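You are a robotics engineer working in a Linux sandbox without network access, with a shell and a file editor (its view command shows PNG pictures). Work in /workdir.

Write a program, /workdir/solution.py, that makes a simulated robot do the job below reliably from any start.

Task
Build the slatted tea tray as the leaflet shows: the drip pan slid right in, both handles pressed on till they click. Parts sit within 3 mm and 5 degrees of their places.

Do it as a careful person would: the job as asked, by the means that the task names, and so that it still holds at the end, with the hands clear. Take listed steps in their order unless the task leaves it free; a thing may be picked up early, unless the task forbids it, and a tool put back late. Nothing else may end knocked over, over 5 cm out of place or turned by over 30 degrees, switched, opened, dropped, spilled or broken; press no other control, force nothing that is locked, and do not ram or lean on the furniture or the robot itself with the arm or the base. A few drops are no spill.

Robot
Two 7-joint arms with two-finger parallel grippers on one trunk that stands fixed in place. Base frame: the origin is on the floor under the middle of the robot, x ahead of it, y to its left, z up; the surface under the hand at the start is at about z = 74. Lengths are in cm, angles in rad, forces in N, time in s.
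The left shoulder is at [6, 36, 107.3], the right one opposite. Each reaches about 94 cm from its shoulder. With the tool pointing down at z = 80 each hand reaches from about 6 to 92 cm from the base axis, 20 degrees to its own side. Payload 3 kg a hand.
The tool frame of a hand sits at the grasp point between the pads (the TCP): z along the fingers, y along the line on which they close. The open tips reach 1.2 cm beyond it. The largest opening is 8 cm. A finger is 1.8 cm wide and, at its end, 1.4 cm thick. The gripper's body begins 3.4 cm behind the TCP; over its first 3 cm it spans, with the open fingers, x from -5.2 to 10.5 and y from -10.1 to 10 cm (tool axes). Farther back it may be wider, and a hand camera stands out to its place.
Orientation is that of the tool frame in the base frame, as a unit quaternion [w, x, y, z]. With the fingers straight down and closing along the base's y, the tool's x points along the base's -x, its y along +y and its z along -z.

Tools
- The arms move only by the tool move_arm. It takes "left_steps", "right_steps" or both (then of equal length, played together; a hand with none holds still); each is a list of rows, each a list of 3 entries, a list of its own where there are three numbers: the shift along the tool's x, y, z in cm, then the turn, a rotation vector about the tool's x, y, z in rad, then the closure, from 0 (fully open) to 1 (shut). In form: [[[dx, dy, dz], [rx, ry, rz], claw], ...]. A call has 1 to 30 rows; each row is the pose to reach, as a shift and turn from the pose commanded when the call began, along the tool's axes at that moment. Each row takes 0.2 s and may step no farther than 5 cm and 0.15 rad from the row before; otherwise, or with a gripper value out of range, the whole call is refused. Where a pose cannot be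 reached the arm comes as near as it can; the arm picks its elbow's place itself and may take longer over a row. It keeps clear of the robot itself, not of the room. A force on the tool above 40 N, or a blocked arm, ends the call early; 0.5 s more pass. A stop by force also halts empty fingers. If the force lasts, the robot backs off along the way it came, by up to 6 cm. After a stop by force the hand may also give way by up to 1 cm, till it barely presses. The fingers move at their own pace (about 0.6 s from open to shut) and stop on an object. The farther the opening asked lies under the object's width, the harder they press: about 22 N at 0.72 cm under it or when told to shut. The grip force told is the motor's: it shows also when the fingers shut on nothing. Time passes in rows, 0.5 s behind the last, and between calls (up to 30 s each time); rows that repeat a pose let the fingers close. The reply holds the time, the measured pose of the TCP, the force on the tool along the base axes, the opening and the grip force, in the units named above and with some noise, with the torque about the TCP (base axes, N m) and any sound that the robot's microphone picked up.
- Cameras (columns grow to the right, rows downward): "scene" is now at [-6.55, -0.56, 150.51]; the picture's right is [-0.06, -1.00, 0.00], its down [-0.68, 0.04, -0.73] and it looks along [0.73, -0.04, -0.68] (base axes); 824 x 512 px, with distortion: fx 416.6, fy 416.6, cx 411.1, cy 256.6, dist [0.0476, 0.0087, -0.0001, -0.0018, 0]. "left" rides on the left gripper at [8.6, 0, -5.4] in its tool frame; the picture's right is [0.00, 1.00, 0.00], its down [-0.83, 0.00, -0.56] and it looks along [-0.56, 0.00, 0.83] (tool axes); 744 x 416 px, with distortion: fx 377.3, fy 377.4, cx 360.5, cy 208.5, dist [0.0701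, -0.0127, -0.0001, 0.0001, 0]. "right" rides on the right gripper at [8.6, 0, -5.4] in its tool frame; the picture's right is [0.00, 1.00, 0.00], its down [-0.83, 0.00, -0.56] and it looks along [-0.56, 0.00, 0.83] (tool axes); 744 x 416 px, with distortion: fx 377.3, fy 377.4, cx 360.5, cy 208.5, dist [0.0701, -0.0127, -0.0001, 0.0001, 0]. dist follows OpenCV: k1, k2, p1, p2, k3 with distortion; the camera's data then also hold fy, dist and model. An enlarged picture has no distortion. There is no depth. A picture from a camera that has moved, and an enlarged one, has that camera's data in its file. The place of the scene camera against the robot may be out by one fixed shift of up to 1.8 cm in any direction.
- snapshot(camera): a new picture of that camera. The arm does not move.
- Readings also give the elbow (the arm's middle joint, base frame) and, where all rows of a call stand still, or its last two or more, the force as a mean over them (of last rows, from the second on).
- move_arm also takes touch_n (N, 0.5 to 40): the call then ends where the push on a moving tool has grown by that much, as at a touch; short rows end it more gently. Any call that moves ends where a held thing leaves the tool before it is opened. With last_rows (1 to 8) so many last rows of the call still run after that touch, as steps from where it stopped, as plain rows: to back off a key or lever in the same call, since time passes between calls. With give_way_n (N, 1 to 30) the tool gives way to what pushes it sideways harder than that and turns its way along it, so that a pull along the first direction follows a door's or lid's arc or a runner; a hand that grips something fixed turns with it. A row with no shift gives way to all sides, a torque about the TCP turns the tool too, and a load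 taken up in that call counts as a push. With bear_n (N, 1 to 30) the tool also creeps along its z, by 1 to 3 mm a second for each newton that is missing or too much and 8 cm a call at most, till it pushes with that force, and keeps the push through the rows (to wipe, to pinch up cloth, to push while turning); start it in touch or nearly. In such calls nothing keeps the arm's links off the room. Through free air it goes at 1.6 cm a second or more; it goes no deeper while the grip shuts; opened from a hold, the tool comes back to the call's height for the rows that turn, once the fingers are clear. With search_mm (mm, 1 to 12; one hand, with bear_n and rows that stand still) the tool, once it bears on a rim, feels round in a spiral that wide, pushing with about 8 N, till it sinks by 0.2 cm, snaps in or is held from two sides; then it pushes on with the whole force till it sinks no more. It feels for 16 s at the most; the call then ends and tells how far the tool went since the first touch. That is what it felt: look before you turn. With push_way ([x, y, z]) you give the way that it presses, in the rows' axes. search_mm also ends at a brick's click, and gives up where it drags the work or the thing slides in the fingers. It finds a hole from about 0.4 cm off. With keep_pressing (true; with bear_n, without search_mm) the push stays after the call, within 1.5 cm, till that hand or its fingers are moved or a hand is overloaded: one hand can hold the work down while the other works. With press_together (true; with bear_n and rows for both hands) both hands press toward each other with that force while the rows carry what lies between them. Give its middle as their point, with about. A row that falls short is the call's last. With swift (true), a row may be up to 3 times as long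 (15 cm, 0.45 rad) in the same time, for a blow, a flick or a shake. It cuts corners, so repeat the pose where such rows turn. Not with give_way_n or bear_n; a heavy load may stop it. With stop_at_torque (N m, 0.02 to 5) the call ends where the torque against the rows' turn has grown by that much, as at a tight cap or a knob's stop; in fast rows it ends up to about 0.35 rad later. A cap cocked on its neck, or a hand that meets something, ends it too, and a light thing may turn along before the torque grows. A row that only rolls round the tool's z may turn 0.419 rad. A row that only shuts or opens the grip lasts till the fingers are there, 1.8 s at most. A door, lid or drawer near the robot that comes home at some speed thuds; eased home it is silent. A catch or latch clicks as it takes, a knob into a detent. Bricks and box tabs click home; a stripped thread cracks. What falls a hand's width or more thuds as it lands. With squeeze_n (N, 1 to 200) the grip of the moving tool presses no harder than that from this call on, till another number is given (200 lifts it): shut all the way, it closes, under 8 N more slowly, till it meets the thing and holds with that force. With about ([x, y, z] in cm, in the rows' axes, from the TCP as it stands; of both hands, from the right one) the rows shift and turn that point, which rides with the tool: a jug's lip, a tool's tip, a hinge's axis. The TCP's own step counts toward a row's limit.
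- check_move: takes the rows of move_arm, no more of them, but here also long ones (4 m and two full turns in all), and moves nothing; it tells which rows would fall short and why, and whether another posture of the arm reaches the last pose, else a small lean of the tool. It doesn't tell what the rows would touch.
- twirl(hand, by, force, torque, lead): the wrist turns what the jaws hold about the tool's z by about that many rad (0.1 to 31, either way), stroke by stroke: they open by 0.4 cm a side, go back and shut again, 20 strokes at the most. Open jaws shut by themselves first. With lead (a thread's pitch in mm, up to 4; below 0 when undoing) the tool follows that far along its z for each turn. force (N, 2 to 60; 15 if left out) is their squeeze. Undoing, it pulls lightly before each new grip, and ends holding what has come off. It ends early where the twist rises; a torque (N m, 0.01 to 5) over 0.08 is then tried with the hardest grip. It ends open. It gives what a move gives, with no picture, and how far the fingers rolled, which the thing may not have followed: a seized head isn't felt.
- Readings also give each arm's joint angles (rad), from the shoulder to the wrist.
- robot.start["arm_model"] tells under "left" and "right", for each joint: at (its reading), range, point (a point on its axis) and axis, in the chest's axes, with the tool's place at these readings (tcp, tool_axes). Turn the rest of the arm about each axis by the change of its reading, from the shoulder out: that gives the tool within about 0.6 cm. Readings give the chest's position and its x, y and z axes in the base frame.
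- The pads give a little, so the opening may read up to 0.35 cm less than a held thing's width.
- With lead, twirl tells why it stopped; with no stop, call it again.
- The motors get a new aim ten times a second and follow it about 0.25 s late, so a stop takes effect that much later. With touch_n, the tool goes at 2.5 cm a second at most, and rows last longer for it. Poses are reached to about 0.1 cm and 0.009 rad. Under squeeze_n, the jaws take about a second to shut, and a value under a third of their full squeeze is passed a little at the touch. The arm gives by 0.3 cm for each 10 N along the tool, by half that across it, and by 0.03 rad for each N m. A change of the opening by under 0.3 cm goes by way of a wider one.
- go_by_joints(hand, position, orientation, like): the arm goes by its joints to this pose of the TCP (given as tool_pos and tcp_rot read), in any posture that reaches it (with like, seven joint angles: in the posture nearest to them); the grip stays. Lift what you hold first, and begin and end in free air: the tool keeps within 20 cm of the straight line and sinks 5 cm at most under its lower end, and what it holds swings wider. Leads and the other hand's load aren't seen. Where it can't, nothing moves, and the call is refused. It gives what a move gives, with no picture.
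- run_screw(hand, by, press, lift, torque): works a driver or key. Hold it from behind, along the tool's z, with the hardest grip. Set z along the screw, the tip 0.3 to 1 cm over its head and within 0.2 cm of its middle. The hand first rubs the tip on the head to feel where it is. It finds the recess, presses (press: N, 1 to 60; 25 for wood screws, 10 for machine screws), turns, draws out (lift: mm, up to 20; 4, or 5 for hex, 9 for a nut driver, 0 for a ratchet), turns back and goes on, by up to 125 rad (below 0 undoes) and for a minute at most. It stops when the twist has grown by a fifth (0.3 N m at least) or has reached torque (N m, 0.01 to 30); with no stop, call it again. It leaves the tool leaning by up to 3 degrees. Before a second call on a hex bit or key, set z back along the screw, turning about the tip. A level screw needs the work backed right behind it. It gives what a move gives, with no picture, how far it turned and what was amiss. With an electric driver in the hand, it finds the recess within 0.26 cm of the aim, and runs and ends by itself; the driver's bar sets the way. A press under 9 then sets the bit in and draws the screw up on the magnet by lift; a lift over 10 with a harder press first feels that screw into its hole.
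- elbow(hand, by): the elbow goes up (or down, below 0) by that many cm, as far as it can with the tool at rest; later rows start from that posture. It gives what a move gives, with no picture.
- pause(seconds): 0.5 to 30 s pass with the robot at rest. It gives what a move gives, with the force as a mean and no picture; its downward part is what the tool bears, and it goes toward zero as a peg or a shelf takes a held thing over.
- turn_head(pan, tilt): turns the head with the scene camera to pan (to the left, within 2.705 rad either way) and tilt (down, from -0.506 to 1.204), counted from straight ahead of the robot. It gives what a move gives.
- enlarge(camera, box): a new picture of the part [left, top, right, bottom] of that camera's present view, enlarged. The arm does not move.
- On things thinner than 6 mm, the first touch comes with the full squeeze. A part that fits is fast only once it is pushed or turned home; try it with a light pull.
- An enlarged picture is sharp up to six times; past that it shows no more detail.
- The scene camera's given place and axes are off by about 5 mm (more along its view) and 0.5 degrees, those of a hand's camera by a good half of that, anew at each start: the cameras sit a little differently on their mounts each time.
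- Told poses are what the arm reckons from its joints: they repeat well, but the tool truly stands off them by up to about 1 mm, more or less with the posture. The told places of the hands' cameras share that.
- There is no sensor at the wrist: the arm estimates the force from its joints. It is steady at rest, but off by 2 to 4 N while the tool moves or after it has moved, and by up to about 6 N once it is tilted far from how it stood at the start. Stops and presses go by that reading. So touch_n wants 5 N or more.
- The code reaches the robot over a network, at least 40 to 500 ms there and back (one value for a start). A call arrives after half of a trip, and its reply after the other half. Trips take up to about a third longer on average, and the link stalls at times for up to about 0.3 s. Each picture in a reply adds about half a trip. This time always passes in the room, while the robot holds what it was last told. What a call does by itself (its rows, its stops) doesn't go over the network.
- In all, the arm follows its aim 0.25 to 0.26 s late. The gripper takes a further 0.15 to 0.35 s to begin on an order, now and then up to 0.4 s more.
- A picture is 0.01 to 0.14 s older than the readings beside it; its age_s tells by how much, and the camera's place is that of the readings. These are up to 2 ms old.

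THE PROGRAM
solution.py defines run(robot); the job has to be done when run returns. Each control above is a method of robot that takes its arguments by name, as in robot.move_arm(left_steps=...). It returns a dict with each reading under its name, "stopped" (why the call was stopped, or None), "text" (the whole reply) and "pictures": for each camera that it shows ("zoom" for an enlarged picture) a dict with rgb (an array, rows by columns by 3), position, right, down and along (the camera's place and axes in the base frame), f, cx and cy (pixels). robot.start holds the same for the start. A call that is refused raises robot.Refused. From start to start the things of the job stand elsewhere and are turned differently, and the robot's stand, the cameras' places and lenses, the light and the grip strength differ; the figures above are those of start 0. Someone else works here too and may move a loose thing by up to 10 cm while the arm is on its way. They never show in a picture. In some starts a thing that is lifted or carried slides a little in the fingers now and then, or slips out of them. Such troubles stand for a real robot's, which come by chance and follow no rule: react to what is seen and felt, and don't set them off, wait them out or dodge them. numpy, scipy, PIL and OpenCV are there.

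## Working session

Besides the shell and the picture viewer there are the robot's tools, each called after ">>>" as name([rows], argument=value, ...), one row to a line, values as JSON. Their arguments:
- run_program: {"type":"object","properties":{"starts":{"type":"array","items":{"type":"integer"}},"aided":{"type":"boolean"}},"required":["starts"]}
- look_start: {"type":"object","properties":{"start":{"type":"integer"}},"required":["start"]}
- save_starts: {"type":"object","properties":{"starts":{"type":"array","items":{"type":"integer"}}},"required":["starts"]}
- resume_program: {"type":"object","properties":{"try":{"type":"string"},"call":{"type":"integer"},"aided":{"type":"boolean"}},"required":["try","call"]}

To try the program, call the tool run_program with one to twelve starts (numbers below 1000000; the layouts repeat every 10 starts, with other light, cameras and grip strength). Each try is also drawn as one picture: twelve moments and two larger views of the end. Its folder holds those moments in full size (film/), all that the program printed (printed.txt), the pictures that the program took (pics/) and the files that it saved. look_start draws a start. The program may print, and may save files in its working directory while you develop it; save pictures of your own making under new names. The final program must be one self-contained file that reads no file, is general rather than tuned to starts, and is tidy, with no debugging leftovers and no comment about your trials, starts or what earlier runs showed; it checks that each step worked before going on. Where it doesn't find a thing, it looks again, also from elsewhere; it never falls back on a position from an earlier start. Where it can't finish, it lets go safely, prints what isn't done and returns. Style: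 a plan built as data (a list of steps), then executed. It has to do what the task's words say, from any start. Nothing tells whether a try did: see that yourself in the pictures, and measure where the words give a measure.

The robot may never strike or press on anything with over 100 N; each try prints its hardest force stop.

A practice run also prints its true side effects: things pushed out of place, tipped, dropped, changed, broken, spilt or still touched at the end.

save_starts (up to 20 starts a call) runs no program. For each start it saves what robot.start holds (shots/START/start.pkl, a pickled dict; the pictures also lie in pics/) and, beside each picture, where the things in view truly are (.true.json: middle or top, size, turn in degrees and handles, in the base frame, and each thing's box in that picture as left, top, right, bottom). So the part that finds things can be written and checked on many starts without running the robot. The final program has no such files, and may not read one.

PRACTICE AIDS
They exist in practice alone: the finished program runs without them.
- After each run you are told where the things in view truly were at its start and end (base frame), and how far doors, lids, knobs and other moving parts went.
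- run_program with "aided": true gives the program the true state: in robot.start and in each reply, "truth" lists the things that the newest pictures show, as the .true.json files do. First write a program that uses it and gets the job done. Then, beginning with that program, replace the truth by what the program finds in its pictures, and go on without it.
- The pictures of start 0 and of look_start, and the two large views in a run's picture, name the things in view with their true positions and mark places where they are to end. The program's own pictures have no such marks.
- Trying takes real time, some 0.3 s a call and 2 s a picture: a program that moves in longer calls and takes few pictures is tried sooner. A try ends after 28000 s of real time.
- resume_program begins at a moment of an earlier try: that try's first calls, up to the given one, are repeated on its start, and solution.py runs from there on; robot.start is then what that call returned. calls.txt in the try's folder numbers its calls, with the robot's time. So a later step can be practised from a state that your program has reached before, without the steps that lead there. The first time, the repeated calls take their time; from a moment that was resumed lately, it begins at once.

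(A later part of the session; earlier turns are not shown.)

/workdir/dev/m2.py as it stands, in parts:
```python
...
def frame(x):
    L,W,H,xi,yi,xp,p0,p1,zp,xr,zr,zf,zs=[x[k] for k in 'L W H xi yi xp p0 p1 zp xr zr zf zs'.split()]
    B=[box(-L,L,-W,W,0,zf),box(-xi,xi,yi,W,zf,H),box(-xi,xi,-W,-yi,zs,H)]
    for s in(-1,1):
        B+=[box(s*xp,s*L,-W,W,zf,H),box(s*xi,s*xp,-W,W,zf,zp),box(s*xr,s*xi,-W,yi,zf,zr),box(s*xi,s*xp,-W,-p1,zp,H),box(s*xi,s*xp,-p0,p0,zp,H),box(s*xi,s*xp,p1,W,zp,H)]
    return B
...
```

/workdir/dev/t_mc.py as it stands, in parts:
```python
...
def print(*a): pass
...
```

>>> run_program(starts=[133,134,135,136,137,138,139,140,141,142,143,144], aided=false)

```text
start 133: the program ran to its end; ended at 682 s after 383 calls; force stops 0; side effects: none; picture: runs/050_start133/film.png
truly, at the start (base frame, cm): tea tray frame middle [81.0, -14.0, 77.1], turned -81.0 degrees; drip pan middle [82.8, -40.6, 75.3], turned -93.0 degrees; notched bearer middle [60.6, -24.2, 74.9], turned 116.0 degrees; notched bearer middle [68.9, -24.0, 74.9], turned 91.0 degrees; dark slat middle [84.3, 1.1, 74.8], turned -95.0 degrees; pale slat middle [60.2, 1.6, 74.8], turned -47.0 degrees; dark slat middle [82.4, 9.2, 74.8], turned 67.0 degrees; pale slat middle [64.4, 9.9, 74.8], turned -96.0 degrees; dark slat middle [80.3, 20.5, 74.8], turned -153.0 degrees; pale slat middle [63.4, 17.7, 74.8], turned -127.0 degrees; tray handle middle [64.8, -6.4, 75.5], turned -93.0 degrees; tray handle middle [60.5, -12.4, 75.5], turned -83.0 degrees; needle case middle [58.0, 40.5, 72.9], turned -85.0 degrees; wax tin middle [66.0, 41.5, 73.0], turned -90.0 degrees
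truly, at the end (base frame, cm): tea tray frame middle [77.2, -22.4, 77.1], turned -60.0 degrees; drip pan middle [75.2, -23.5, 75.8], turned -60.0 degrees; notched bearer middle [80.9, -20.2, 77.5], turned 120.0 degrees; notched bearer middle [73.6, -24.4, 77.5], turned 120.0 degrees; dark slat middle [79.2, -26.0, 78.5], turned -60.0 degrees; pale slat middle [75.1, -18.7, 78.5], turned -60.0 degrees; dark slat middle [76.5, -21.2, 78.5], turned 120.0 degrees; pale slat middle [77.9, -23.6, 78.5], turned -60.0 degrees; dark slat middle [73.7, -16.3, 78.5], turned -61.0 degrees; pale slat middle [80.7, -28.4, 78.5], turned -60.0 degrees; tray handle middle [82.1, -30.9, 80.8], turned -60.0 degrees; tray handle middle [72.3, -13.8, 80.8], turned -60.0 degrees
truly, parts that move: kit box inner wall turns from 90 (shut) to 0 (open) degrees: -0 at the start, -0 to -0 on the way, -0 at the end
moving the bearer with the right hand
moving the frame with the right hand
moving the frame with the right hand
moving the dark slat with the left hand
moving the dark slat with the left hand
moving the dark slat with the left hand
pale slat in notch 6: the part slipped out of the fingers
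pushing the pale slat with the right hand
pushing the pale slat with the left hand
pushing the pale slat with the right hand
moving the pale slat with the right hand
moving the handle with the right hand
The tray is built.

start 134: the program ran to its end; ended at 772 s after 396 calls; force stops 0; side effects: none; picture: runs/050_start134/film.png
truly, at the start (base frame, cm): tea tray frame middle [80.1, -10.1, 77.1], turned 78.0 degrees; drip pan middle [83.4, -39.3, 75.3], turned -88.0 degrees; notched bearer middle [59.4, -34.8, 74.9], turned -77.0 degrees; notched bearer middle [66.4, -19.9, 74.9], turned -85.0 degrees; dark slat middle [82.7, 6.5, 74.8], turned -94.0 degrees; pale slat middle [64.5, 8.0, 74.8], turned -77.0 degrees; dark slat middle [81.7, 12.3, 74.8], turned -79.0 degrees; pale slat middle [67.9, 19.7, 74.8], turned -86.0 degrees; dark slat middle [90.2, 23.9, 74.8], turned 71.0 degrees; pale slat middle [71.4, 25.3, 74.8], turned -105.0 degrees; tray handle middle [62.2, 2.3, 75.5], turned -80.0 degrees; tray handle middle [58.1, -4.2, 75.5], turned 117.0 degrees; needle case middle [58.0, 45.5, 72.9], turned -85.0 degrees; wax tin middle [66.0, 46.5, 73.0], turned -90.0 degrees; reel middle [75.0, 47.0, 73.2], turned -90.0 degrees
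truly, at the end (base frame, cm): tea tray frame middle [77.2, -20.6, 77.1], turned -69.0 degrees; drip pan middle [74.9, -21.5, 75.8], turned -69.0 degrees; notched bearer middle [73.3, -22.0, 77.5], turned -69.0 degrees; notched bearer middle [81.1, -19.1, 77.5], turned -69.0 degrees; dark slat middle [76.6, -19.2, 78.5], turned -69.0 degrees; pale slat middle [75.6, -16.6, 78.5], turned -69.0 degrees; dark slat middle [74.6, -14.1, 78.5], turned -69.0 degrees; pale slat middle [77.6, -21.9, 78.5], turned -69.0 degrees; dark slat middle [78.6, -24.5, 78.5], turned 111.0 degrees; pale slat middle [79.6, -27.1, 78.5], turned -69.0 degrees; tray handle middle [80.7, -29.8, 80.8], turned -69.0 degrees; tray handle middle [73.7, -11.4, 80.8], turned 111.0 degrees
truly, parts that move: kit box inner wall turns from 90 (shut) to 0 (open) degrees: -0 at the start, -0 to -0 on the way, -0 at the end
moving the bearer with the right hand
moving the frame with the right hand
moving the frame with the right hand
back bearer: the right hand did not get there (stopped in row 5 (right hand): the force on the tool changed by as much as was asked; the commanded pose now lies on the row's line, as far along as the tool got)
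taking up the stray bearer
pushing the bearer with the right hand
moving the dark slat with the left hand
dark slat in notch 1: the part slipped out of the fingers
moving the dark slat with the left hand
moving the dark slat with the left hand
moving the dark slat with the left hand
moving the pale slat with the left hand
moving the pale slat with the left hand
The tray is built.

start 135: the program ran to its end; ended at 651 s after 363 calls; force stops 0; side effects: none; picture: runs/050_start135/film.png
truly, at the start (base frame, cm): tea tray frame middle [80.3, -16.2, 77.1], turned -177.0 degrees; drip pan middle [85.5, -44.2, 75.3], turned -162.0 degrees; notched bearer middle [59.9, -31.3, 74.9], turned -85.0 degrees; notched bearer middle [77.2, -30.2, 74.9], turned 3.0 degrees; dark slat middle [84.6, -1.4, 74.8], turned -62.0 degrees; pale slat middle [70.6, 4.9, 74.8], turned 3.0 degrees; dark slat middle [80.8, 13.6, 74.8], turned -115.0 degrees; pale slat middle [63.9, 10.3, 74.8], turned -159.0 degrees; dark slat middle [93.1, 22.1, 74.8], turned -111.0 degrees; pale slat middle [75.6, 25.9, 74.8], turned -99.0 degrees; tray handle middle [61.5, 1.1, 75.5], turned -88.0 degrees; tray handle middle [60.5, -11.9, 75.5], turned 30.0 degrees; needle case middle [58.0, 45.5, 72.9], turned -85.0 degrees; wax tin middle [66.0, 46.5, 73.0], turned -90.0 degrees
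truly, at the end (base frame, cm): tea tray frame middle [75.3, -28.3, 77.1], turned -80.0 degrees; drip pan middle [73.1, -28.6, 75.8], turned -80.0 degrees; notched bearer middle [79.5, -27.5, 77.5], turned -80.0 degrees; notched bearer middle [71.3, -29.0, 77.5], turned 100.0 degrees; dark slat middle [75.1, -26.9, 78.5], turned -80.0 degrees; pale slat middle [74.6, -24.1, 78.5], turned -80.0 degrees; dark slat middle [74.1, -21.3, 78.5], turned -80.0 degrees; pale slat middle [75.5, -29.6, 78.5], turned 100.0 degrees; dark slat middle [76.0, -32.3, 78.5], turned 100.0 degrees; pale slat middle [76.6, -35.2, 78.5], turned -80.0 degrees; tray handle middle [77.1, -37.9, 80.8], turned -80.0 degrees; tray handle middle [73.6, -18.6, 80.8], turned -80.0 degrees
truly, parts that move: kit box inner wall turns from 90 (shut) to 0 (open) degrees: -0 at the start, -0 to -0 on the way, -0 at the end
moving the pan with the right hand
moving the bearer with the right hand
moving the frame with the right hand
moving the frame with the right hand
back bearer: the right hand did not get there (stopped in row 4 (right hand): the force on the tool changed by as much as was asked; the commanded pose now lies on the row's line, as far along as the tool got)
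moving the dark slat with the left hand
moving the dark slat with the right hand
moving the dark slat with the left hand
moving the pale slat with the left hand
The tray is built.

start 136: the program ran to its end; ended at 619 s after 326 calls; force stops 0; side effects: none; picture: runs/050_start136/film.png
truly, at the start (base frame, cm): tea tray frame middle [79.8, -12.4, 77.1], turned -89.0 degrees; drip pan middle [82.0, -37.0, 75.3], turned -86.0 degrees; notched bearer middle [60.5, -28.3, 74.9], turned 96.0 degrees; notched bearer middle [66.2, -19.0, 74.9], turned -95.0 degrees; dark slat middle [80.9, 10.7, 74.8], turned -61.0 degrees; pale slat middle [63.9, 5.9, 74.8], turned -74.0 degrees; dark slat middle [87.1, 19.9, 74.8], turned 87.0 degrees; pale slat middle [65.3, 11.4, 74.8], turned -98.0 degrees; dark slat middle [81.1, 30.5, 74.8], turned -158.0 degrees; pale slat middle [69.7, 21.0, 74.8], turned 129.0 degrees; tray handle middle [63.4, -1.4, 75.5], turned 52.0 degrees; tray handle middle [58.5, -7.8, 75.5], turned 97.0 degrees; needle case middle [58.0, 45.5, 72.9], turned -85.0 degrees; wax tin middle [66.0, 46.5, 73.0], turned -90.0 degrees
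truly, at the end (base frame, cm): tea tray frame middle [78.0, -33.9, 77.1], turned -109.0 degrees; drip pan middle [75.9, -33.1, 75.8], turned -109.0 degrees; notched bearer middle [82.0, -35.2, 77.5], turned 71.0 degrees; notched bearer middle [74.1, -32.4, 77.5], turned -109.0 degrees; dark slat middle [78.5, -32.5, 78.5], turned -109.0 degrees; pale slat middle [79.4, -29.8, 78.5], turned -109.0 degrees; dark slat middle [76.7, -37.8, 78.5], turned 71.0 degrees; pale slat middle [77.6, -35.1, 78.5], turned -109.0 degrees; dark slat middle [80.4, -27.2, 78.5], turned 71.0 degrees; pale slat middle [75.7, -40.4, 78.5], turned 71.0 degrees; tray handle middle [74.8, -43.2, 80.8], turned -110.0 degrees; tray handle middle [81.3, -24.6, 80.8], turned 70.0 degrees
truly, parts that move: kit box inner wall turns from 90 (shut) to 0 (open) degrees: -0 at the start, -0 to -0 on the way, -0 at the end
moving the frame with the right hand
moving the frame with the right hand
moving the dark slat with the left hand
moving the dark slat with the left hand
moving the dark slat with the left hand
moving the pale slat with the left hand
The tray is built.

start 137: the program ran to its end; ended at 701 s after 367 calls; force stops 0; side effects: none; picture: runs/050_start137/film.png
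truly, at the start (base frame, cm): tea tray frame middle [81.7, -19.0, 77.1], turned -93.0 degrees; drip pan middle [82.8, -45.5, 75.3], turned -97.0 degrees; notched bearer middle [60.0, -40.2, 74.9], turned 108.0 degrees; notched bearer middle [66.9, -28.7, 74.9], turned -97.0 degrees; dark slat middle [85.5, -3.4, 74.8], turned -96.0 degrees; pale slat middle [63.0, -0.3, 74.8], turned -102.0 degrees; dark slat middle [85.8, 2.8, 74.8], turned -98.0 degrees; pale slat middle [68.6, 5.6, 74.8], turned -89.0 degrees; dark slat middle [80.3, 13.0, 74.8], turned -20.0 degrees; pale slat middle [70.9, 14.8, 74.8], turned 157.0 degrees; tray handle middle [61.2, -11.6, 75.5], turned -95.0 degrees; tray handle middle [68.7, -8.1, 75.5], turned -21.0 degrees; needle case middle [58.0, 35.5, 72.9], turned -85.0 degrees; wax tin middle [66.0, 36.5, 73.0], turned -90.0 degrees
truly, at the end (base frame, cm): tea tray frame middle [75.9, -26.9, 77.1], turned -79.0 degrees; drip pan middle [73.5, -27.3, 75.8], turned -80.0 degrees; notched bearer middle [80.0, -26.1, 77.5], turned 101.0 degrees; notched bearer middle [71.7, -27.6, 77.5], turned -79.0 degrees; dark slat middle [75.5, -25.5, 78.5], turned -79.0 degrees; pale slat middle [75.0, -22.7, 78.5], turned -80.0 degrees; dark slat middle [76.5, -31.0, 78.5], turned -79.0 degrees; pale slat middle [76.1, -28.2, 78.5], turned -79.0 degrees; dark slat middle [74.5, -20.0, 78.5], turned -79.0 degrees; pale slat middle [77.2, -33.7, 78.5], turned 100.0 degrees; tray handle middle [77.7, -36.6, 80.8], turned -79.0 degrees; tray handle middle [74.0, -17.2, 80.8], turned -80.0 degrees
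truly, parts that move: kit box inner wall turns from 90 (shut) to 0 (open) degrees: -0 at the start, -0 to -0 on the way, -0 at the end
moving the handle with the left hand
moving the frame with the right hand
moving the bearer with the right hand
moving the frame with the right hand
back bearer: the bearer has slid in the fingers
moving the dark slat with the left hand
moving the dark slat with the right hand
moving the dark slat with the left hand
moving the pale slat with the left hand
The tray is built.

start 138: the program ran to its end; ended at 638 s after 340 calls; force stops 0; side effects: none; picture: runs/050_start138/film.png
truly, at the start (base frame, cm): tea tray frame middle [80.2, -14.5, 77.1], turned -92.0 degrees; drip pan middle [80.2, -37.3, 75.3], turned 7.0 degrees; notched bearer middle [58.1, -26.9, 74.9], turned -85.0 degrees; notched bearer middle [62.9, -29.2, 74.9], turned -90.0 degrees; dark slat middle [82.4, -0.3, 74.8], turned -87.0 degrees; pale slat middle [66.2, 7.0, 74.8], turned 85.0 degrees; dark slat middle [86.8, 8.0, 74.8], turned -112.0 degrees; pale slat middle [61.3, 17.2, 74.8], turned -134.0 degrees; dark slat middle [77.3, 18.2, 74.8], turned 43.0 degrees; pale slat middle [69.8, 19.8, 74.8], turned 2.0 degrees; tray handle middle [64.2, -3.0, 75.5], turned 124.0 degrees; tray handle middle [66.1, -15.1, 75.5], turned 60.0 degrees; needle case middle [58.0, 40.5, 72.9], turned -85.0 degrees; wax tin middle [66.0, 41.5, 73.0], turned -90.0 degrees
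truly, at the end (base frame, cm): tea tray frame middle [77.2, -28.1, 77.1], turned -89.0 degrees; drip pan middle [74.9, -28.2, 75.8], turned -89.0 degrees; notched bearer middle [73.1, -28.2, 77.5], turned -89.0 degrees; notched bearer middle [81.5, -28.1, 77.5], turned -89.0 degrees; dark slat middle [77.2, -26.7, 78.5], turned -89.0 degrees; pale slat middle [77.1, -24.0, 78.5], turned 91.0 degrees; dark slat middle [77.3, -32.3, 78.5], turned -89.0 degrees; pale slat middle [77.2, -29.5, 78.5], turned 91.0 degrees; dark slat middle [77.2, -21.1, 78.5], turned -90.0 degrees; pale slat middle [77.3, -35.1, 78.5], turned -90.0 degrees; tray handle middle [77.4, -38.0, 80.8], turned 91.0 degrees; tray handle middle [77.1, -18.3, 80.8], turned -89.0 degrees
truly, parts that move: kit box inner wall turns from 90 (shut) to 0 (open) degrees: -0 at the start, -0 to -0 on the way, -0 at the end
moving the handle with the right hand
moving the frame with the right hand
moving the frame with the right hand
moving the dark slat with the left hand
moving the dark slat with the right hand
moving the dark slat with the left hand
moving the pale slat with the left hand
The tray is built.

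start 139: the program ran to its end; ended at 657 s after 354 calls; force stops 0; side effects: none; picture: runs/050_start139/film.png
truly, at the start (base frame, cm): tea tray frame middle [80.4, -10.9, 77.1], turned 99.0 degrees; drip pan middle [82.1, -37.9, 75.3], turned -10.0 degrees; notched bearer middle [58.9, -30.0, 74.9], turned 80.0 degrees; notched bearer middle [65.9, -24.5, 74.9], turned -100.0 degrees; dark slat middle [74.9, 4.6, 74.8], turned -81.0 degrees; pale slat middle [66.5, 9.0, 74.8], turned -91.0 degrees; dark slat middle [82.0, 10.9, 74.8], turned -89.0 degrees; pale slat middle [67.7, 15.9, 74.8], turned -96.0 degrees; dark slat middle [80.0, 22.7, 74.8], turned 163.0 degrees; pale slat middle [67.9, 21.4, 74.8], turned -94.0 degrees; tray handle middle [63.9, 2.2, 75.5], turned -144.0 degrees; tray handle middle [62.8, -6.2, 75.5], turned -57.0 degrees
truly, at the end (base frame, cm): tea tray frame middle [75.7, -23.5, 77.1], turned -79.0 degrees; drip pan middle [73.3, -23.8, 75.8], turned -79.0 degrees; notched bearer middle [79.8, -22.7, 77.5], turned 101.0 degrees; notched bearer middle [71.6, -24.2, 77.5], turned -79.0 degrees; dark slat middle [74.4, -16.6, 78.5], turned -79.0 degrees; pale slat middle [74.8, -19.4, 78.5], turned -79.0 degrees; dark slat middle [76.4, -27.6, 78.5], turned -79.0 degrees; pale slat middle [76.0, -24.8, 78.5], turned -79.0 degrees; dark slat middle [75.4, -22.1, 78.5], turned -79.0 degrees; pale slat middle [77.0, -30.3, 78.5], turned -79.0 degrees; tray handle middle [77.5, -33.2, 80.8], turned 101.0 degrees; tray handle middle [73.9, -13.8, 80.8], turned -79.0 degrees
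truly, parts that move: kit box inner wall turns from 90 (shut) to 0 (open) degrees: -0 at the start, -0 to -0 on the way, -0 at the end
moving the frame with the right hand
moving the bearer with the right hand
moving the frame with the right hand
moving the dark slat with the left hand
moving the dark slat with the left hand
moving the dark slat with the left hand
moving the pale slat with the left hand
moving the pale slat with the left hand
The tray is built.

start 140: the program ran to its end; ended at 844 s after 404 calls; force stops 0; side effects: none; picture: runs/050_start140/film.png
truly, at the start (base frame, cm): tea tray frame middle [81.6, -9.5, 77.1], turned -89.0 degrees; drip pan middle [80.8, -42.9, 75.3], turned 93.0 degrees; notched bearer middle [61.2, -31.4, 74.9], turned -93.0 degrees; notched bearer middle [77.8, -28.1, 74.9], turned 168.0 degrees; dark slat middle [82.3, 5.6, 74.8], turned -85.0 degrees; pale slat middle [67.1, 8.2, 74.8], turned 90.0 degrees; dark slat middle [82.8, 14.5, 74.8], turned 97.0 degrees; pale slat middle [69.9, 21.9, 74.8], turned 172.0 degrees; dark slat middle [82.7, 19.4, 74.8], turned 79.0 degrees; pale slat middle [61.2, 24.6, 74.8], turned 37.0 degrees; tray handle middle [58.1, -1.9, 75.5], turned 17.0 degrees; tray handle middle [66.4, -7.7, 75.5], turned -48.0 degrees; needle case middle [58.0, 45.5, 72.9], turned -85.0 degrees; wax tin middle [66.0, 46.5, 73.0], turned -90.0 degrees; reel middle [75.0, 47.0, 73.2], turned -90.0 degrees
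truly, at the end (base frame, cm): tea tray frame middle [77.1, -20.8, 77.1], turned -60.0 degrees; drip pan middle [75.1, -22.0, 75.8], turned -60.0 degrees; notched bearer middle [80.8, -18.7, 77.5], turned -60.0 degrees; notched bearer middle [73.5, -22.9, 77.5], turned 120.0 degrees; dark slat middle [79.3, -24.4, 78.5], turned -60.0 degrees; pale slat middle [75.1, -17.2, 78.5], turned 120.0 degrees; dark slat middle [76.4, -19.6, 78.5], turned 120.0 degrees; pale slat middle [77.8, -22.0, 78.5], turned 120.0 degrees; dark slat middle [73.7, -14.8, 78.5], turned 120.0 degrees; pale slat middle [80.6, -26.9, 78.5], turned -60.0 degrees; tray handle middle [82.0, -29.4, 80.8], turned -60.0 degrees; tray handle middle [72.2, -12.3, 80.8], turned -60.0 degrees
truly, parts that move: kit box inner wall turns from 90 (shut) to 0 (open) degrees: -0 at the start, -0 to -0 on the way, -0 at the end
moving the pan with the right hand
moving the handle with the right hand
moving the handle with the right hand
moving the bearer with the right hand
back bearer: the part slipped out of the fingers
moving the bearer with the right hand
moving the frame with the right hand
rolling the bearer back
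moving the dark slat with the left hand
moving the dark slat with the left hand
moving the dark slat with the left hand
moving the pale slat with the left hand
moving the pale slat with the left hand
The tray is built.

start 141: the program ran to its end; ended at 714 s after 407 calls; force stops 0; side effects: none; picture: runs/050_start141/film.png
truly, at the start (base frame, cm): tea tray frame middle [80.4, -7.0, 77.1], turned -102.0 degrees; drip pan middle [81.4, -36.2, 75.3], turned -100.0 degrees; notched bearer middle [58.9, -23.8, 74.9], turned 88.0 degrees; notched bearer middle [64.2, -35.6, 74.9], turned 100.0 degrees; dark slat middle [84.1, 7.9, 74.8], turned -96.0 degrees; pale slat middle [64.8, 8.9, 74.8], turned -87.0 degrees; dark slat middle [83.3, 12.7, 74.8], turned -101.0 degrees; pale slat middle [69.0, 20.1, 74.8], turned -93.0 degrees; dark slat middle [92.9, 20.5, 74.8], turned -106.0 degrees; pale slat middle [77.0, 26.2, 74.8], turned 66.0 degrees; tray handle middle [61.3, 2.3, 75.5], turned -70.0 degrees; tray handle middle [63.0, -7.6, 75.5], turned -23.0 degrees; needle case middle [58.0, 45.5, 72.9], turned -85.0 degrees; wax tin middle [66.0, 46.5, 73.0], turned -90.0 degrees; reel middle [75.0, 47.0, 73.2], turned -90.0 degrees
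truly, at the end (base frame, cm): tea tray frame middle [77.8, -25.2, 77.1], turned -80.0 degrees; drip pan middle [75.5, -25.6, 75.8], turned -80.0 degrees; notched bearer middle [73.7, -26.0, 77.5], turned 100.0 degrees; notched bearer middle [81.9, -24.6, 77.5], turned 100.0 degrees; dark slat middle [77.5, -23.9, 78.5], turned -81.0 degrees; pale slat middle [77.0, -21.1, 78.5], turned -80.0 degrees; dark slat middle [76.6, -18.4, 78.5], turned -81.0 degrees; pale slat middle [78.0, -26.6, 78.5], turned -80.0 degrees; dark slat middle [78.4, -29.4, 78.5], turned -80.0 degrees; pale slat middle [78.9, -32.2, 78.5], turned -80.0 degrees; tray handle middle [79.4, -34.9, 80.8], turned -80.0 degrees; tray handle middle [76.2, -15.5, 80.8], turned -80.0 degrees
truly, parts that move: kit box inner wall turns from 90 (shut) to 0 (open) degrees: -0 at the start, -0 to -0 on the way, -0 at the end
moving the frame with the right hand
moving the frame with the right hand
moving the dark slat with the left hand
moving the dark slat with the left hand
dark slat in notch 3: the fingers shut to 0.00 cm on what should be 1.3 cm wide
moving the dark slat with the left hand
moving the dark slat with the left hand
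moving the pale slat with the left hand
moving the pale slat with the left hand
pale slat in notch 6: the part slipped out of the fingers
moving the pale slat with the left hand
right handle: the drip pan has come out of its place
The tray is built.

start 142: the program ran to its end; ended at 694 s after 369 calls; force stops 0; side effects: none; picture: runs/050_start142/film.png
truly, at the start (base frame, cm): tea tray frame middle [80.8, -9.0, 77.1], turned -111.0 degrees; drip pan middle [81.6, -37.2, 75.3], turned -171.0 degrees; notched bearer middle [60.8, -18.8, 74.9], turned -92.0 degrees; notched bearer middle [64.5, -37.5, 74.9], turned 93.0 degrees; dark slat middle [85.1, 10.1, 74.8], turned -86.0 degrees; pale slat middle [67.0, 8.1, 74.8], turned 78.0 degrees; dark slat middle [83.5, 14.2, 74.8], turned -90.0 degrees; pale slat middle [64.1, 16.2, 74.8], turned -99.0 degrees; dark slat middle [92.4, 23.1, 74.8], turned 158.0 degrees; pale slat middle [65.8, 29.7, 74.8], turned -165.0 degrees; tray handle middle [63.0, -0.3, 75.5], turned 90.0 degrees; tray handle middle [63.4, -4.5, 75.5], turned -78.0 degrees; needle case middle [58.0, 45.5, 72.9], turned -85.0 degrees; wax tin middle [66.0, 46.5, 73.0], turned -90.0 degrees; reel middle [75.0, 47.0, 73.2], turned -90.0 degrees
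truly, at the end (base frame, cm): tea tray frame middle [79.0, -28.4, 77.1], turned -79.0 degrees; drip pan middle [76.7, -28.7, 75.8], turned -79.0 degrees; notched bearer middle [74.9, -29.1, 77.5], turned -79.0 degrees; notched bearer middle [83.1, -27.6, 77.5], turned 101.0 degrees; dark slat middle [78.7, -27.0, 78.5], turned -79.0 degrees; pale slat middle [78.2, -24.2, 78.5], turned 101.0 degrees; dark slat middle [77.7, -21.5, 78.5], turned -80.0 degrees; pale slat middle [79.1, -29.7, 78.5], turned -79.0 degrees; dark slat middle [79.8, -32.5, 78.5], turned 100.0 degrees; pale slat middle [80.3, -35.3, 78.5], turned 100.0 degrees; tray handle middle [80.8, -38.0, 80.8], turned 101.0 degrees; tray handle middle [77.2, -18.7, 80.8], turned -79.0 degrees
truly, parts that move: kit box inner wall turns from 90 (shut) to 0 (open) degrees: -0 at the start, -0 to -0 on the way, -0 at the end
moving the pan with the right hand
moving the frame with the right hand
moving the frame with the right hand
moving the dark slat with the left hand
moving the dark slat with the left hand
pushing the dark slat with the left hand
moving the dark slat with the left hand
moving the pale slat with the left hand
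right handle: the drip pan has come out of its place
The tray is built.

start 143: the program ran to its end; ended at 563 s after 322 calls; force stops 0; side effects: none; picture: runs/050_start143/film.png
truly, at the start (base frame, cm): tea tray frame middle [81.0, -14.0, 77.1], turned -81.0 degrees; drip pan middle [82.8, -40.6, 75.3], turned -93.0 degrees; notched bearer middle [60.6, -24.2, 74.9], turned 116.0 degrees; notched bearer middle [68.9, -24.0, 74.9], turned 91.0 degrees; dark slat middle [84.3, 1.1, 74.8], turned -95.0 degrees; pale slat middle [60.2, 1.6, 74.8], turned -47.0 degrees; dark slat middle [82.4, 9.2, 74.8], turned 67.0 degrees; pale slat middle [64.4, 9.9, 74.8], turned -96.0 degrees; dark slat middle [80.3, 20.5, 74.8], turned -153.0 degrees; pale slat middle [63.4, 17.7, 74.8], turned -127.0 degrees; tray handle middle [64.8, -6.4, 75.5], turned -93.0 degrees; tray handle middle [60.5, -12.4, 75.5], turned -83.0 degrees; needle case middle [58.0, 40.5, 72.9], turned -85.0 degrees; wax tin middle [66.0, 41.5, 73.0], turned -90.0 degrees; reel middle [75.0, 42.0, 73.2], turned -90.0 degrees; kit box inner wall middle [66.0, 51.9, 72.1], turned to -0.0 degrees (shut 90.0, open 0.0)
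truly, at the end (base frame, cm): tea tray frame middle [77.1, -25.4, 77.1], turned -70.0 degrees; drip pan middle [74.9, -26.1, 75.8], turned -70.0 degrees; notched bearer middle [81.1, -23.9, 77.5], turned 110.0 degrees; notched bearer middle [73.2, -26.8, 77.5], turned 110.0 degrees; dark slat middle [78.5, -29.3, 78.5], turned -70.0 degrees; pale slat middle [75.6, -21.5, 78.5], turned -70.0 degrees; dark slat middle [76.6, -24.0, 78.5], turned 110.0 degrees; pale slat middle [77.6, -26.7, 78.5], turned -70.0 degrees; dark slat middle [74.7, -18.8, 78.5], turned 109.0 degrees; pale slat middle [79.4, -32.0, 78.5], turned 110.0 degrees; tray handle middle [80.4, -34.6, 80.8], turned -70.0 degrees; tray handle middle [73.7, -16.1, 80.8], turned -70.0 degrees
truly, parts that move: kit box inner wall turns from 90 (shut) to 0 (open) degrees: -0 at the start, -0 to -0 on the way, -0 at the end
moving the bearer with the right hand
moving the frame with the right hand
moving the frame with the right hand
moving the dark slat with the left hand
moving the dark slat with the left hand
moving the dark slat with the left hand
The tray is built.

start 144: the program ran to its end; ended at 628 s after 353 calls; force stops 0; side effects: none; picture: runs/050_start144/film.png
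truly, at the start (base frame, cm): tea tray frame middle [80.1, -10.1, 77.1], turned 78.0 degrees; drip pan middle [83.4, -39.3, 75.3], turned -88.0 degrees; notched bearer middle [59.4, -34.8, 74.9], turned -77.0 degrees; notched bearer middle [66.4, -19.9, 74.9], turned -85.0 degrees; dark slat middle [82.7, 6.5, 74.8], turned -94.0 degrees; pale slat middle [64.5, 8.0, 74.8], turned -77.0 degrees; dark slat middle [81.7, 12.3, 74.8], turned -79.0 degrees; pale slat middle [67.9, 19.7, 74.8], turned -86.0 degrees; dark slat middle [90.2, 23.9, 74.8], turned 71.0 degrees; pale slat middle [71.4, 25.3, 74.8], turned -105.0 degrees; tray handle middle [62.2, 2.3, 75.5], turned -80.0 degrees; tray handle middle [58.1, -4.2, 75.5], turned 117.0 degrees; needle case middle [58.0, 45.5, 72.9], turned -85.0 degrees; wax tin middle [66.0, 46.5, 73.0], turned -90.0 degrees; reel middle [75.0, 47.0, 73.2], turned -90.0 degrees
truly, at the end (base frame, cm): tea tray frame middle [77.3, -20.7, 77.1], turned -70.0 degrees; drip pan middle [75.0, -21.5, 75.8], turned -70.0 degrees; notched bearer middle [73.3, -22.1, 77.5], turned -70.0 degrees; notched bearer middle [81.2, -19.2, 77.5], turned -70.0 degrees; dark slat middle [76.7, -19.4, 78.5], turned -70.0 degrees; pale slat middle [75.8, -16.7, 78.5], turned -70.0 degrees; dark slat middle [74.8, -14.1, 78.5], turned -70.0 degrees; pale slat middle [77.7, -22.0, 78.5], turned -70.0 degrees; dark slat middle [78.7, -24.6, 78.5], turned 110.0 degrees; pale slat middle [79.7, -27.3, 78.5], turned -70.0 degrees; tray handle middle [80.7, -29.9, 80.8], turned -70.0 degrees; tray handle middle [73.9, -11.4, 80.8], turned 110.0 degrees
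truly, parts that move: kit box inner wall turns from 90 (shut) to 0 (open) degrees: -0 at the start, -0 to -0 on the way, -0 at the end
moving the bearer with the right hand
moving the frame with the right hand
moving the frame with the right hand
moving the dark slat with the left hand
moving the dark slat with the left hand
moving the dark slat with the left hand
moving the pale slat with the left hand
moving the pale slat with the left hand
The tray is built.
```

```bash
cd /workdir && cat > dev/check050.py <<'EOF'
import numpy as np
# start: frame(x,y,yaw), pan, bearers, slats (D/P alternating as listed), handles : x,y,z,yaw
R={
133:[(77.2,-22.4,77.1,-60),(75.2,-23.5,75.8,-60),(80.9,-20.2,77.5,120),(73.6,-24.4,77.5,120),(79.2,-26.0,78.5,-60),(75.1,-18.7,78.5,-60),(76.5,-21.2,78.5,120),(77.9,-23.6,78.5,-60),(73.7,-16.3,78.5,-61),(80.7,-28.4,78.5,-60),(82.1,-30.9,80.8,-60),(72.3,-13.8,80.8,-60)],
134:[(77.2,-20.6,77.1,-69),(74.9,-21.5,75.8,-69),(73.3,-22.0,77.5,-69),(81.1,-19.1,77.5,-69),(76.6,-19.2,78.5,-69),(75.6,-16.6,78.5,-69),(74.6,-14.1,78.5,-69),(77.6,-21.9,78.5,-69),(78.6,-24.5,78.5,111),(79.6,-27.1,78.5,-69),(80.7,-29.8,80.8,-69),(73.7,-11.4,80.8,111)],
135:[(75.3,-28.3,77.1,-80),(73.1,-28.6,75.8,-80),(79.5,-27.5,77.5,-80),(71.3,-29.0,77.5,100),(75.1,-26.9,78.5,-80),(74.6,-24.1,78.5,-80),(74.1,-21.3,78.5,-80),(75.5,-29.6,78.5,100),(76.0,-32.3,78.5,100),(76.6,-35.2,78.5,-80),(77.1,-37.9,80.8,-80),(73.6,-18.6,80.8,-80)],
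136:[(78.0,-33.9,77.1,-109),(75.9,-33.1,75.8,-109),(82.0,-35.2,77.5,71),(74.1,-32.4,77.5,-109),(78.5,-32.5,78.5,-109),(79.4,-29.8,78.5,-109),(76.7,-37.8,78.5,71),(77.6,-35.1,78.5,-109),(80.4,-27.2,78.5,71),(75.7,-40.4,78.5,71),(74.8,-43.2,80.8,-110),(81.3,-24.6,80.8,70)],
137:[(75.9,-26.9,77.1,-79),(73.5,-27.3,75.8,-80),(80.0,-26.1,77.5,101),(71.7,-27.6,77.5,-79),(75.5,-25.5,78.5,-79),(75.0,-22.7,78.5,-80),(76.5,-31.0,78.5,-79),(76.1,-28.2,78.5,-79),(74.5,-20.0,78.5,-79),(77.2,-33.7,78.5,100),(77.7,-36.6,80.8,-79),(74.0,-17.2,80.8,-80)],
138:[(77.2,-28.1,77.1,-89),(74.9,-28.2,75.8,-89),(73.1,-28.2,77.5,-89),(81.5,-28.1,77.5,-89),(77.2,-26.7,78.5,-89),(77.1,-24.0,78.5,91),(77.3,-32.3,78.5,-89),(77.2,-29.5,78.5,91),(77.2,-21.1,78.5,-90),(77.3,-35.1,78.5,-90),(77.4,-38.0,80.8,91),(77.1,-18.3,80.8,-89)],
139:[(75.7,-23.5,77.1,-79),(73.3,-23.8,75.8,-79),(79.8,-22.7,77.5,101),(71.6,-24.2,77.5,-79),(74.4,-16.6,78.5,-79),(74.8,-19.4,78.5,-79),(76.4,-27.6,78.5,-79),(76.0,-24.8,78.5,-79),(75.4,-22.1,78.5,-79),(77.0,-30.3,78.5,-79),(77.5,-33.2,80.8,101),(73.9,-13.8,80.8,-79)],
140:[(77.1,-20.8,77.1,-60),(75.1,-22.0,75.8,-60),(80.8,-18.7,77.5,-60),(73.5,-22.9,77.5,120),(79.3,-24.4,78.5,-60),(75.1,-17.2,78.5,120),(76.4,-19.6,78.5,120),(77.8,-22.0,78.5,120),(73.7,-14.8,78.5,120),(80.6,-26.9,78.5,-60),(82.0,-29.4,80.8,-60),(72.2,-12.3,80.8,-60)],
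141:[(77.8,-25.2,77.1,-80),(75.5,-25.6,75.8,-80),(73.7,-26.0,77.5,100),(81.9,-24.6,77.5,100),(77.5,-23.9,78.5,-81),(77.0,-21.1,78.5,-80),(76.6,-18.4,78.5,-81),(78.0,-26.6,78.5,-80),(78.4,-29.4,78.5,-80),(78.9,-32.2,78.5,-80),(79.4,-34.9,80.8,-80),(76.2,-15.5,80.8,-80)],
142:[(79.0,-28.4,77.1,-79),(76.7,-28.7,75.8,-79),(74.9,-29.1,77.5,-79),(83.1,-27.6,77.5,101),(78.7,-27.0,78.5,-79),(78.2,-24.2,78.5,101),(77.7,-21.5,78.5,-80),(79.1,-29.7,78.5,-79),(79.8,-32.5,78.5,100),(80.3,-35.3,78.5,100),(80.8,-38.0,80.8,101),(77.2,-18.7,80.8,-79)],
143:[(77.1,-25.4,77.1,-70),(74.9,-26.1,75.8,-70),(81.1,-23.9,77.5,110),(73.2,-26.8,77.5,110),(78.5,-29.3,78.5,-70),(75.6,-21.5,78.5,-70),(76.6,-24.0,78.5,110),(77.6,-26.7,78.5,-70),(74.7,-18.8,78.5,109),(79.4,-32.0,78.5,110),(80.4,-34.6,80.8,-70),(73.7,-16.1,80.8,-70)],
144:[(77.3,-20.7,77.1,-70),(75.0,-21.5,75.8,-70),(73.3,-22.1,77.5,-70),(81.2,-19.2,77.5,-70),(76.7,-19.4,78.5,-70),(75.8,-16.7,78.5,-70),(74.8,-14.1,78.5,-70),(77.7,-22.0,78.5,-70),(78.7,-24.6,78.5,110),(79.7,-27.3,78.5,-70),(80.7,-29.9,80.8,-70),(73.9,-11.4,80.8,110)],
}
D=[(x,0,78.5) for x in(-7,-1.4,4.2)];P=[(x,0,78.5) for x in(-4.2,1.4,7)];B=[(0,4.2,77.5),(0,-4.2,77.5)];H=[(9.85,0,80.8),(-9.85,0,80.8)]
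seats=[[(0,-2.3,75.8)],B,B,D,P,D,P,D,P,H,H]
for s,r in R.items():
    fx,fy,_,a=r[0];a=np.radians(a);e=[];t=[];used=set()
    for p,c in zip(r[1:],seats):
        dx,dy=p[0]-fx,p[1]-fy
        q=np.array([dx*np.cos(a)+dy*np.sin(a),-dx*np.sin(a)+dy*np.cos(a),p[2]])
        d=[np.linalg.norm(q-k) for k in c];used.add(c[int(np.argmin(d))]);e.append(min(d));t.append(abs((p[3]-r[0][3]+90)%180-90))
    print(s,'worst mm %.1f'%(10*max(e)),'pan mm %.1f'%(10*e[0]),'worst deg',max(t),'seats filled',len(used))
EOF
python3 dev/check050.py; cat src/*.py | cmp - solution.py && echo "solution.py is the final build"
```

```text
133 worst mm 1.2 pan mm 0.5 worst deg 1 seats filled 11
134 worst mm 1.7 pan mm 1.7 worst deg 0 seats filled 11
135 worst mm 1.4 pan mm 1.2 worst deg 0 seats filled 11
136 worst mm 1.5 pan mm 0.9 worst deg 1 seats filled 11
137 worst mm 2.0 pan mm 1.5 worst deg 1 seats filled 11
138 worst mm 1.2 pan mm 0.6 worst deg 1 seats filled 11
139 worst mm 2.0 pan mm 2.0 worst deg 0 seats filled 11
140 worst mm 1.2 pan mm 0.5 worst deg 0 seats filled 11
141 worst mm 1.6 pan mm 0.3 worst deg 1 seats filled 11
142 worst mm 1.8 pan mm 1.5 worst deg 1 seats filled 11
143 worst mm 1.0 pan mm 0.9 worst deg 1 seats filled 11
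144 worst mm 1.4 pan mm 1.4 worst deg 0 seats filled 11
solution.py is the final build
```

View /workdir/runs/050_start141/film.png

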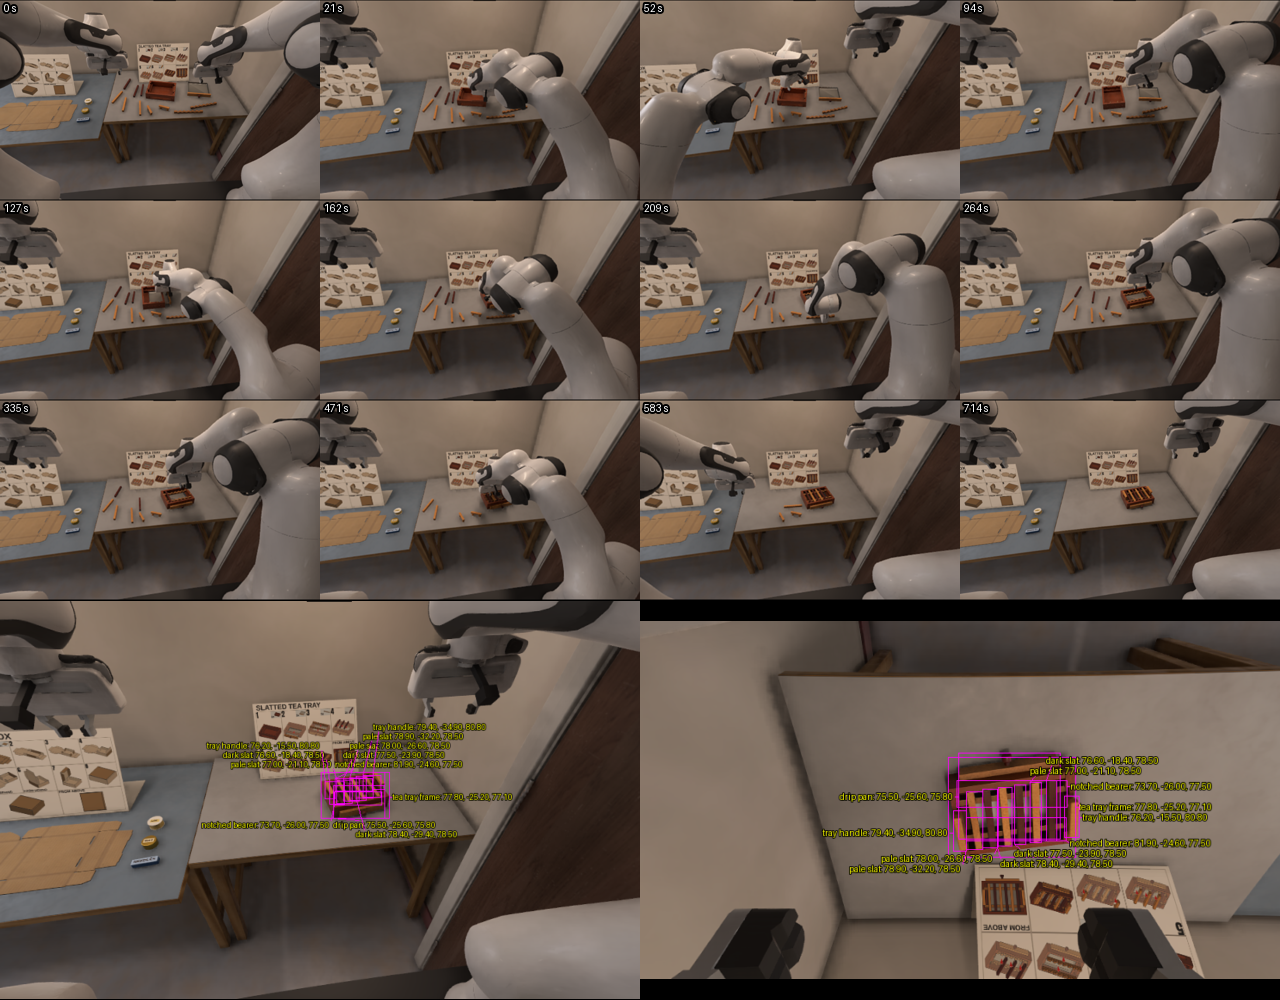

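```bash
cd /workdir && for s in 141 142; do echo "== $s"; tail -32 runs/050_start$s/calls.txt | cut -c1-170; done
```

```text
== 141
376 662.8 s snapshot
377 665.2 s move_arm
378 668.4 s move_arm
379 669.5 s move_arm
380 670.5 s move_arm
381 672.0 s move_arm
382 672.1 s snapshot
383 675.3 s move_arm
384 675.3 s snapshot
385 676.3 s move_arm
386 677.8 s move_arm
387 681.2 s move_arm
388 683.1 s go_by_joints
389 683.2 s enlarge
390 686.1 s go_by_joints
391 689.5 s move_arm
392 689.5 s snapshot
393 692.8 s move_arm
394 692.9 s snapshot
395 695.0 s move_arm
396 696.1 s move_arm
397 697.9 s move_arm
398 699.7 s move_arm
399 700.9 s move_arm
400 704.6 s move_arm
401 704.7 s snapshot
402 705.7 s move_arm
403 705.8 s snapshot
404 706.7 s move_arm
405 708.3 s move_arm
406 711.8 s move_arm
407 713.8 s go_by_joints
== 142
338 638.6 s snapshot
339 640.8 s move_arm
340 643.9 s move_arm
341 645.1 s move_arm
342 646.1 s move_arm
343 648.4 s move_arm
344 648.5 s snapshot
345 651.8 s move_arm
346 651.9 s snapshot
347 653.0 s move_arm
348 654.6 s move_arm
349 658.1 s move_arm
350 660.8 s go_by_joints
351 661.0 s enlarge
352 664.9 s go_by_joints
353 668.3 s move_arm
354 668.4 s snapshot
355 671.9 s move_arm
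356 672.0 s snapshot
357 674.4 s move_arm
358 675.6 s move_arm
359 677.6 s move_arm
360 679.2 s move_arm
361 680.4 s move_arm
362 684.1 s move_arm
363 684.2 s snapshot
364 685.3 s move_arm
365 685.4 s snapshot
366 686.5 s move_arm
367 688.0 s move_arm
368 691.4 s move_arm
369 694.2 s go_by_joints
```

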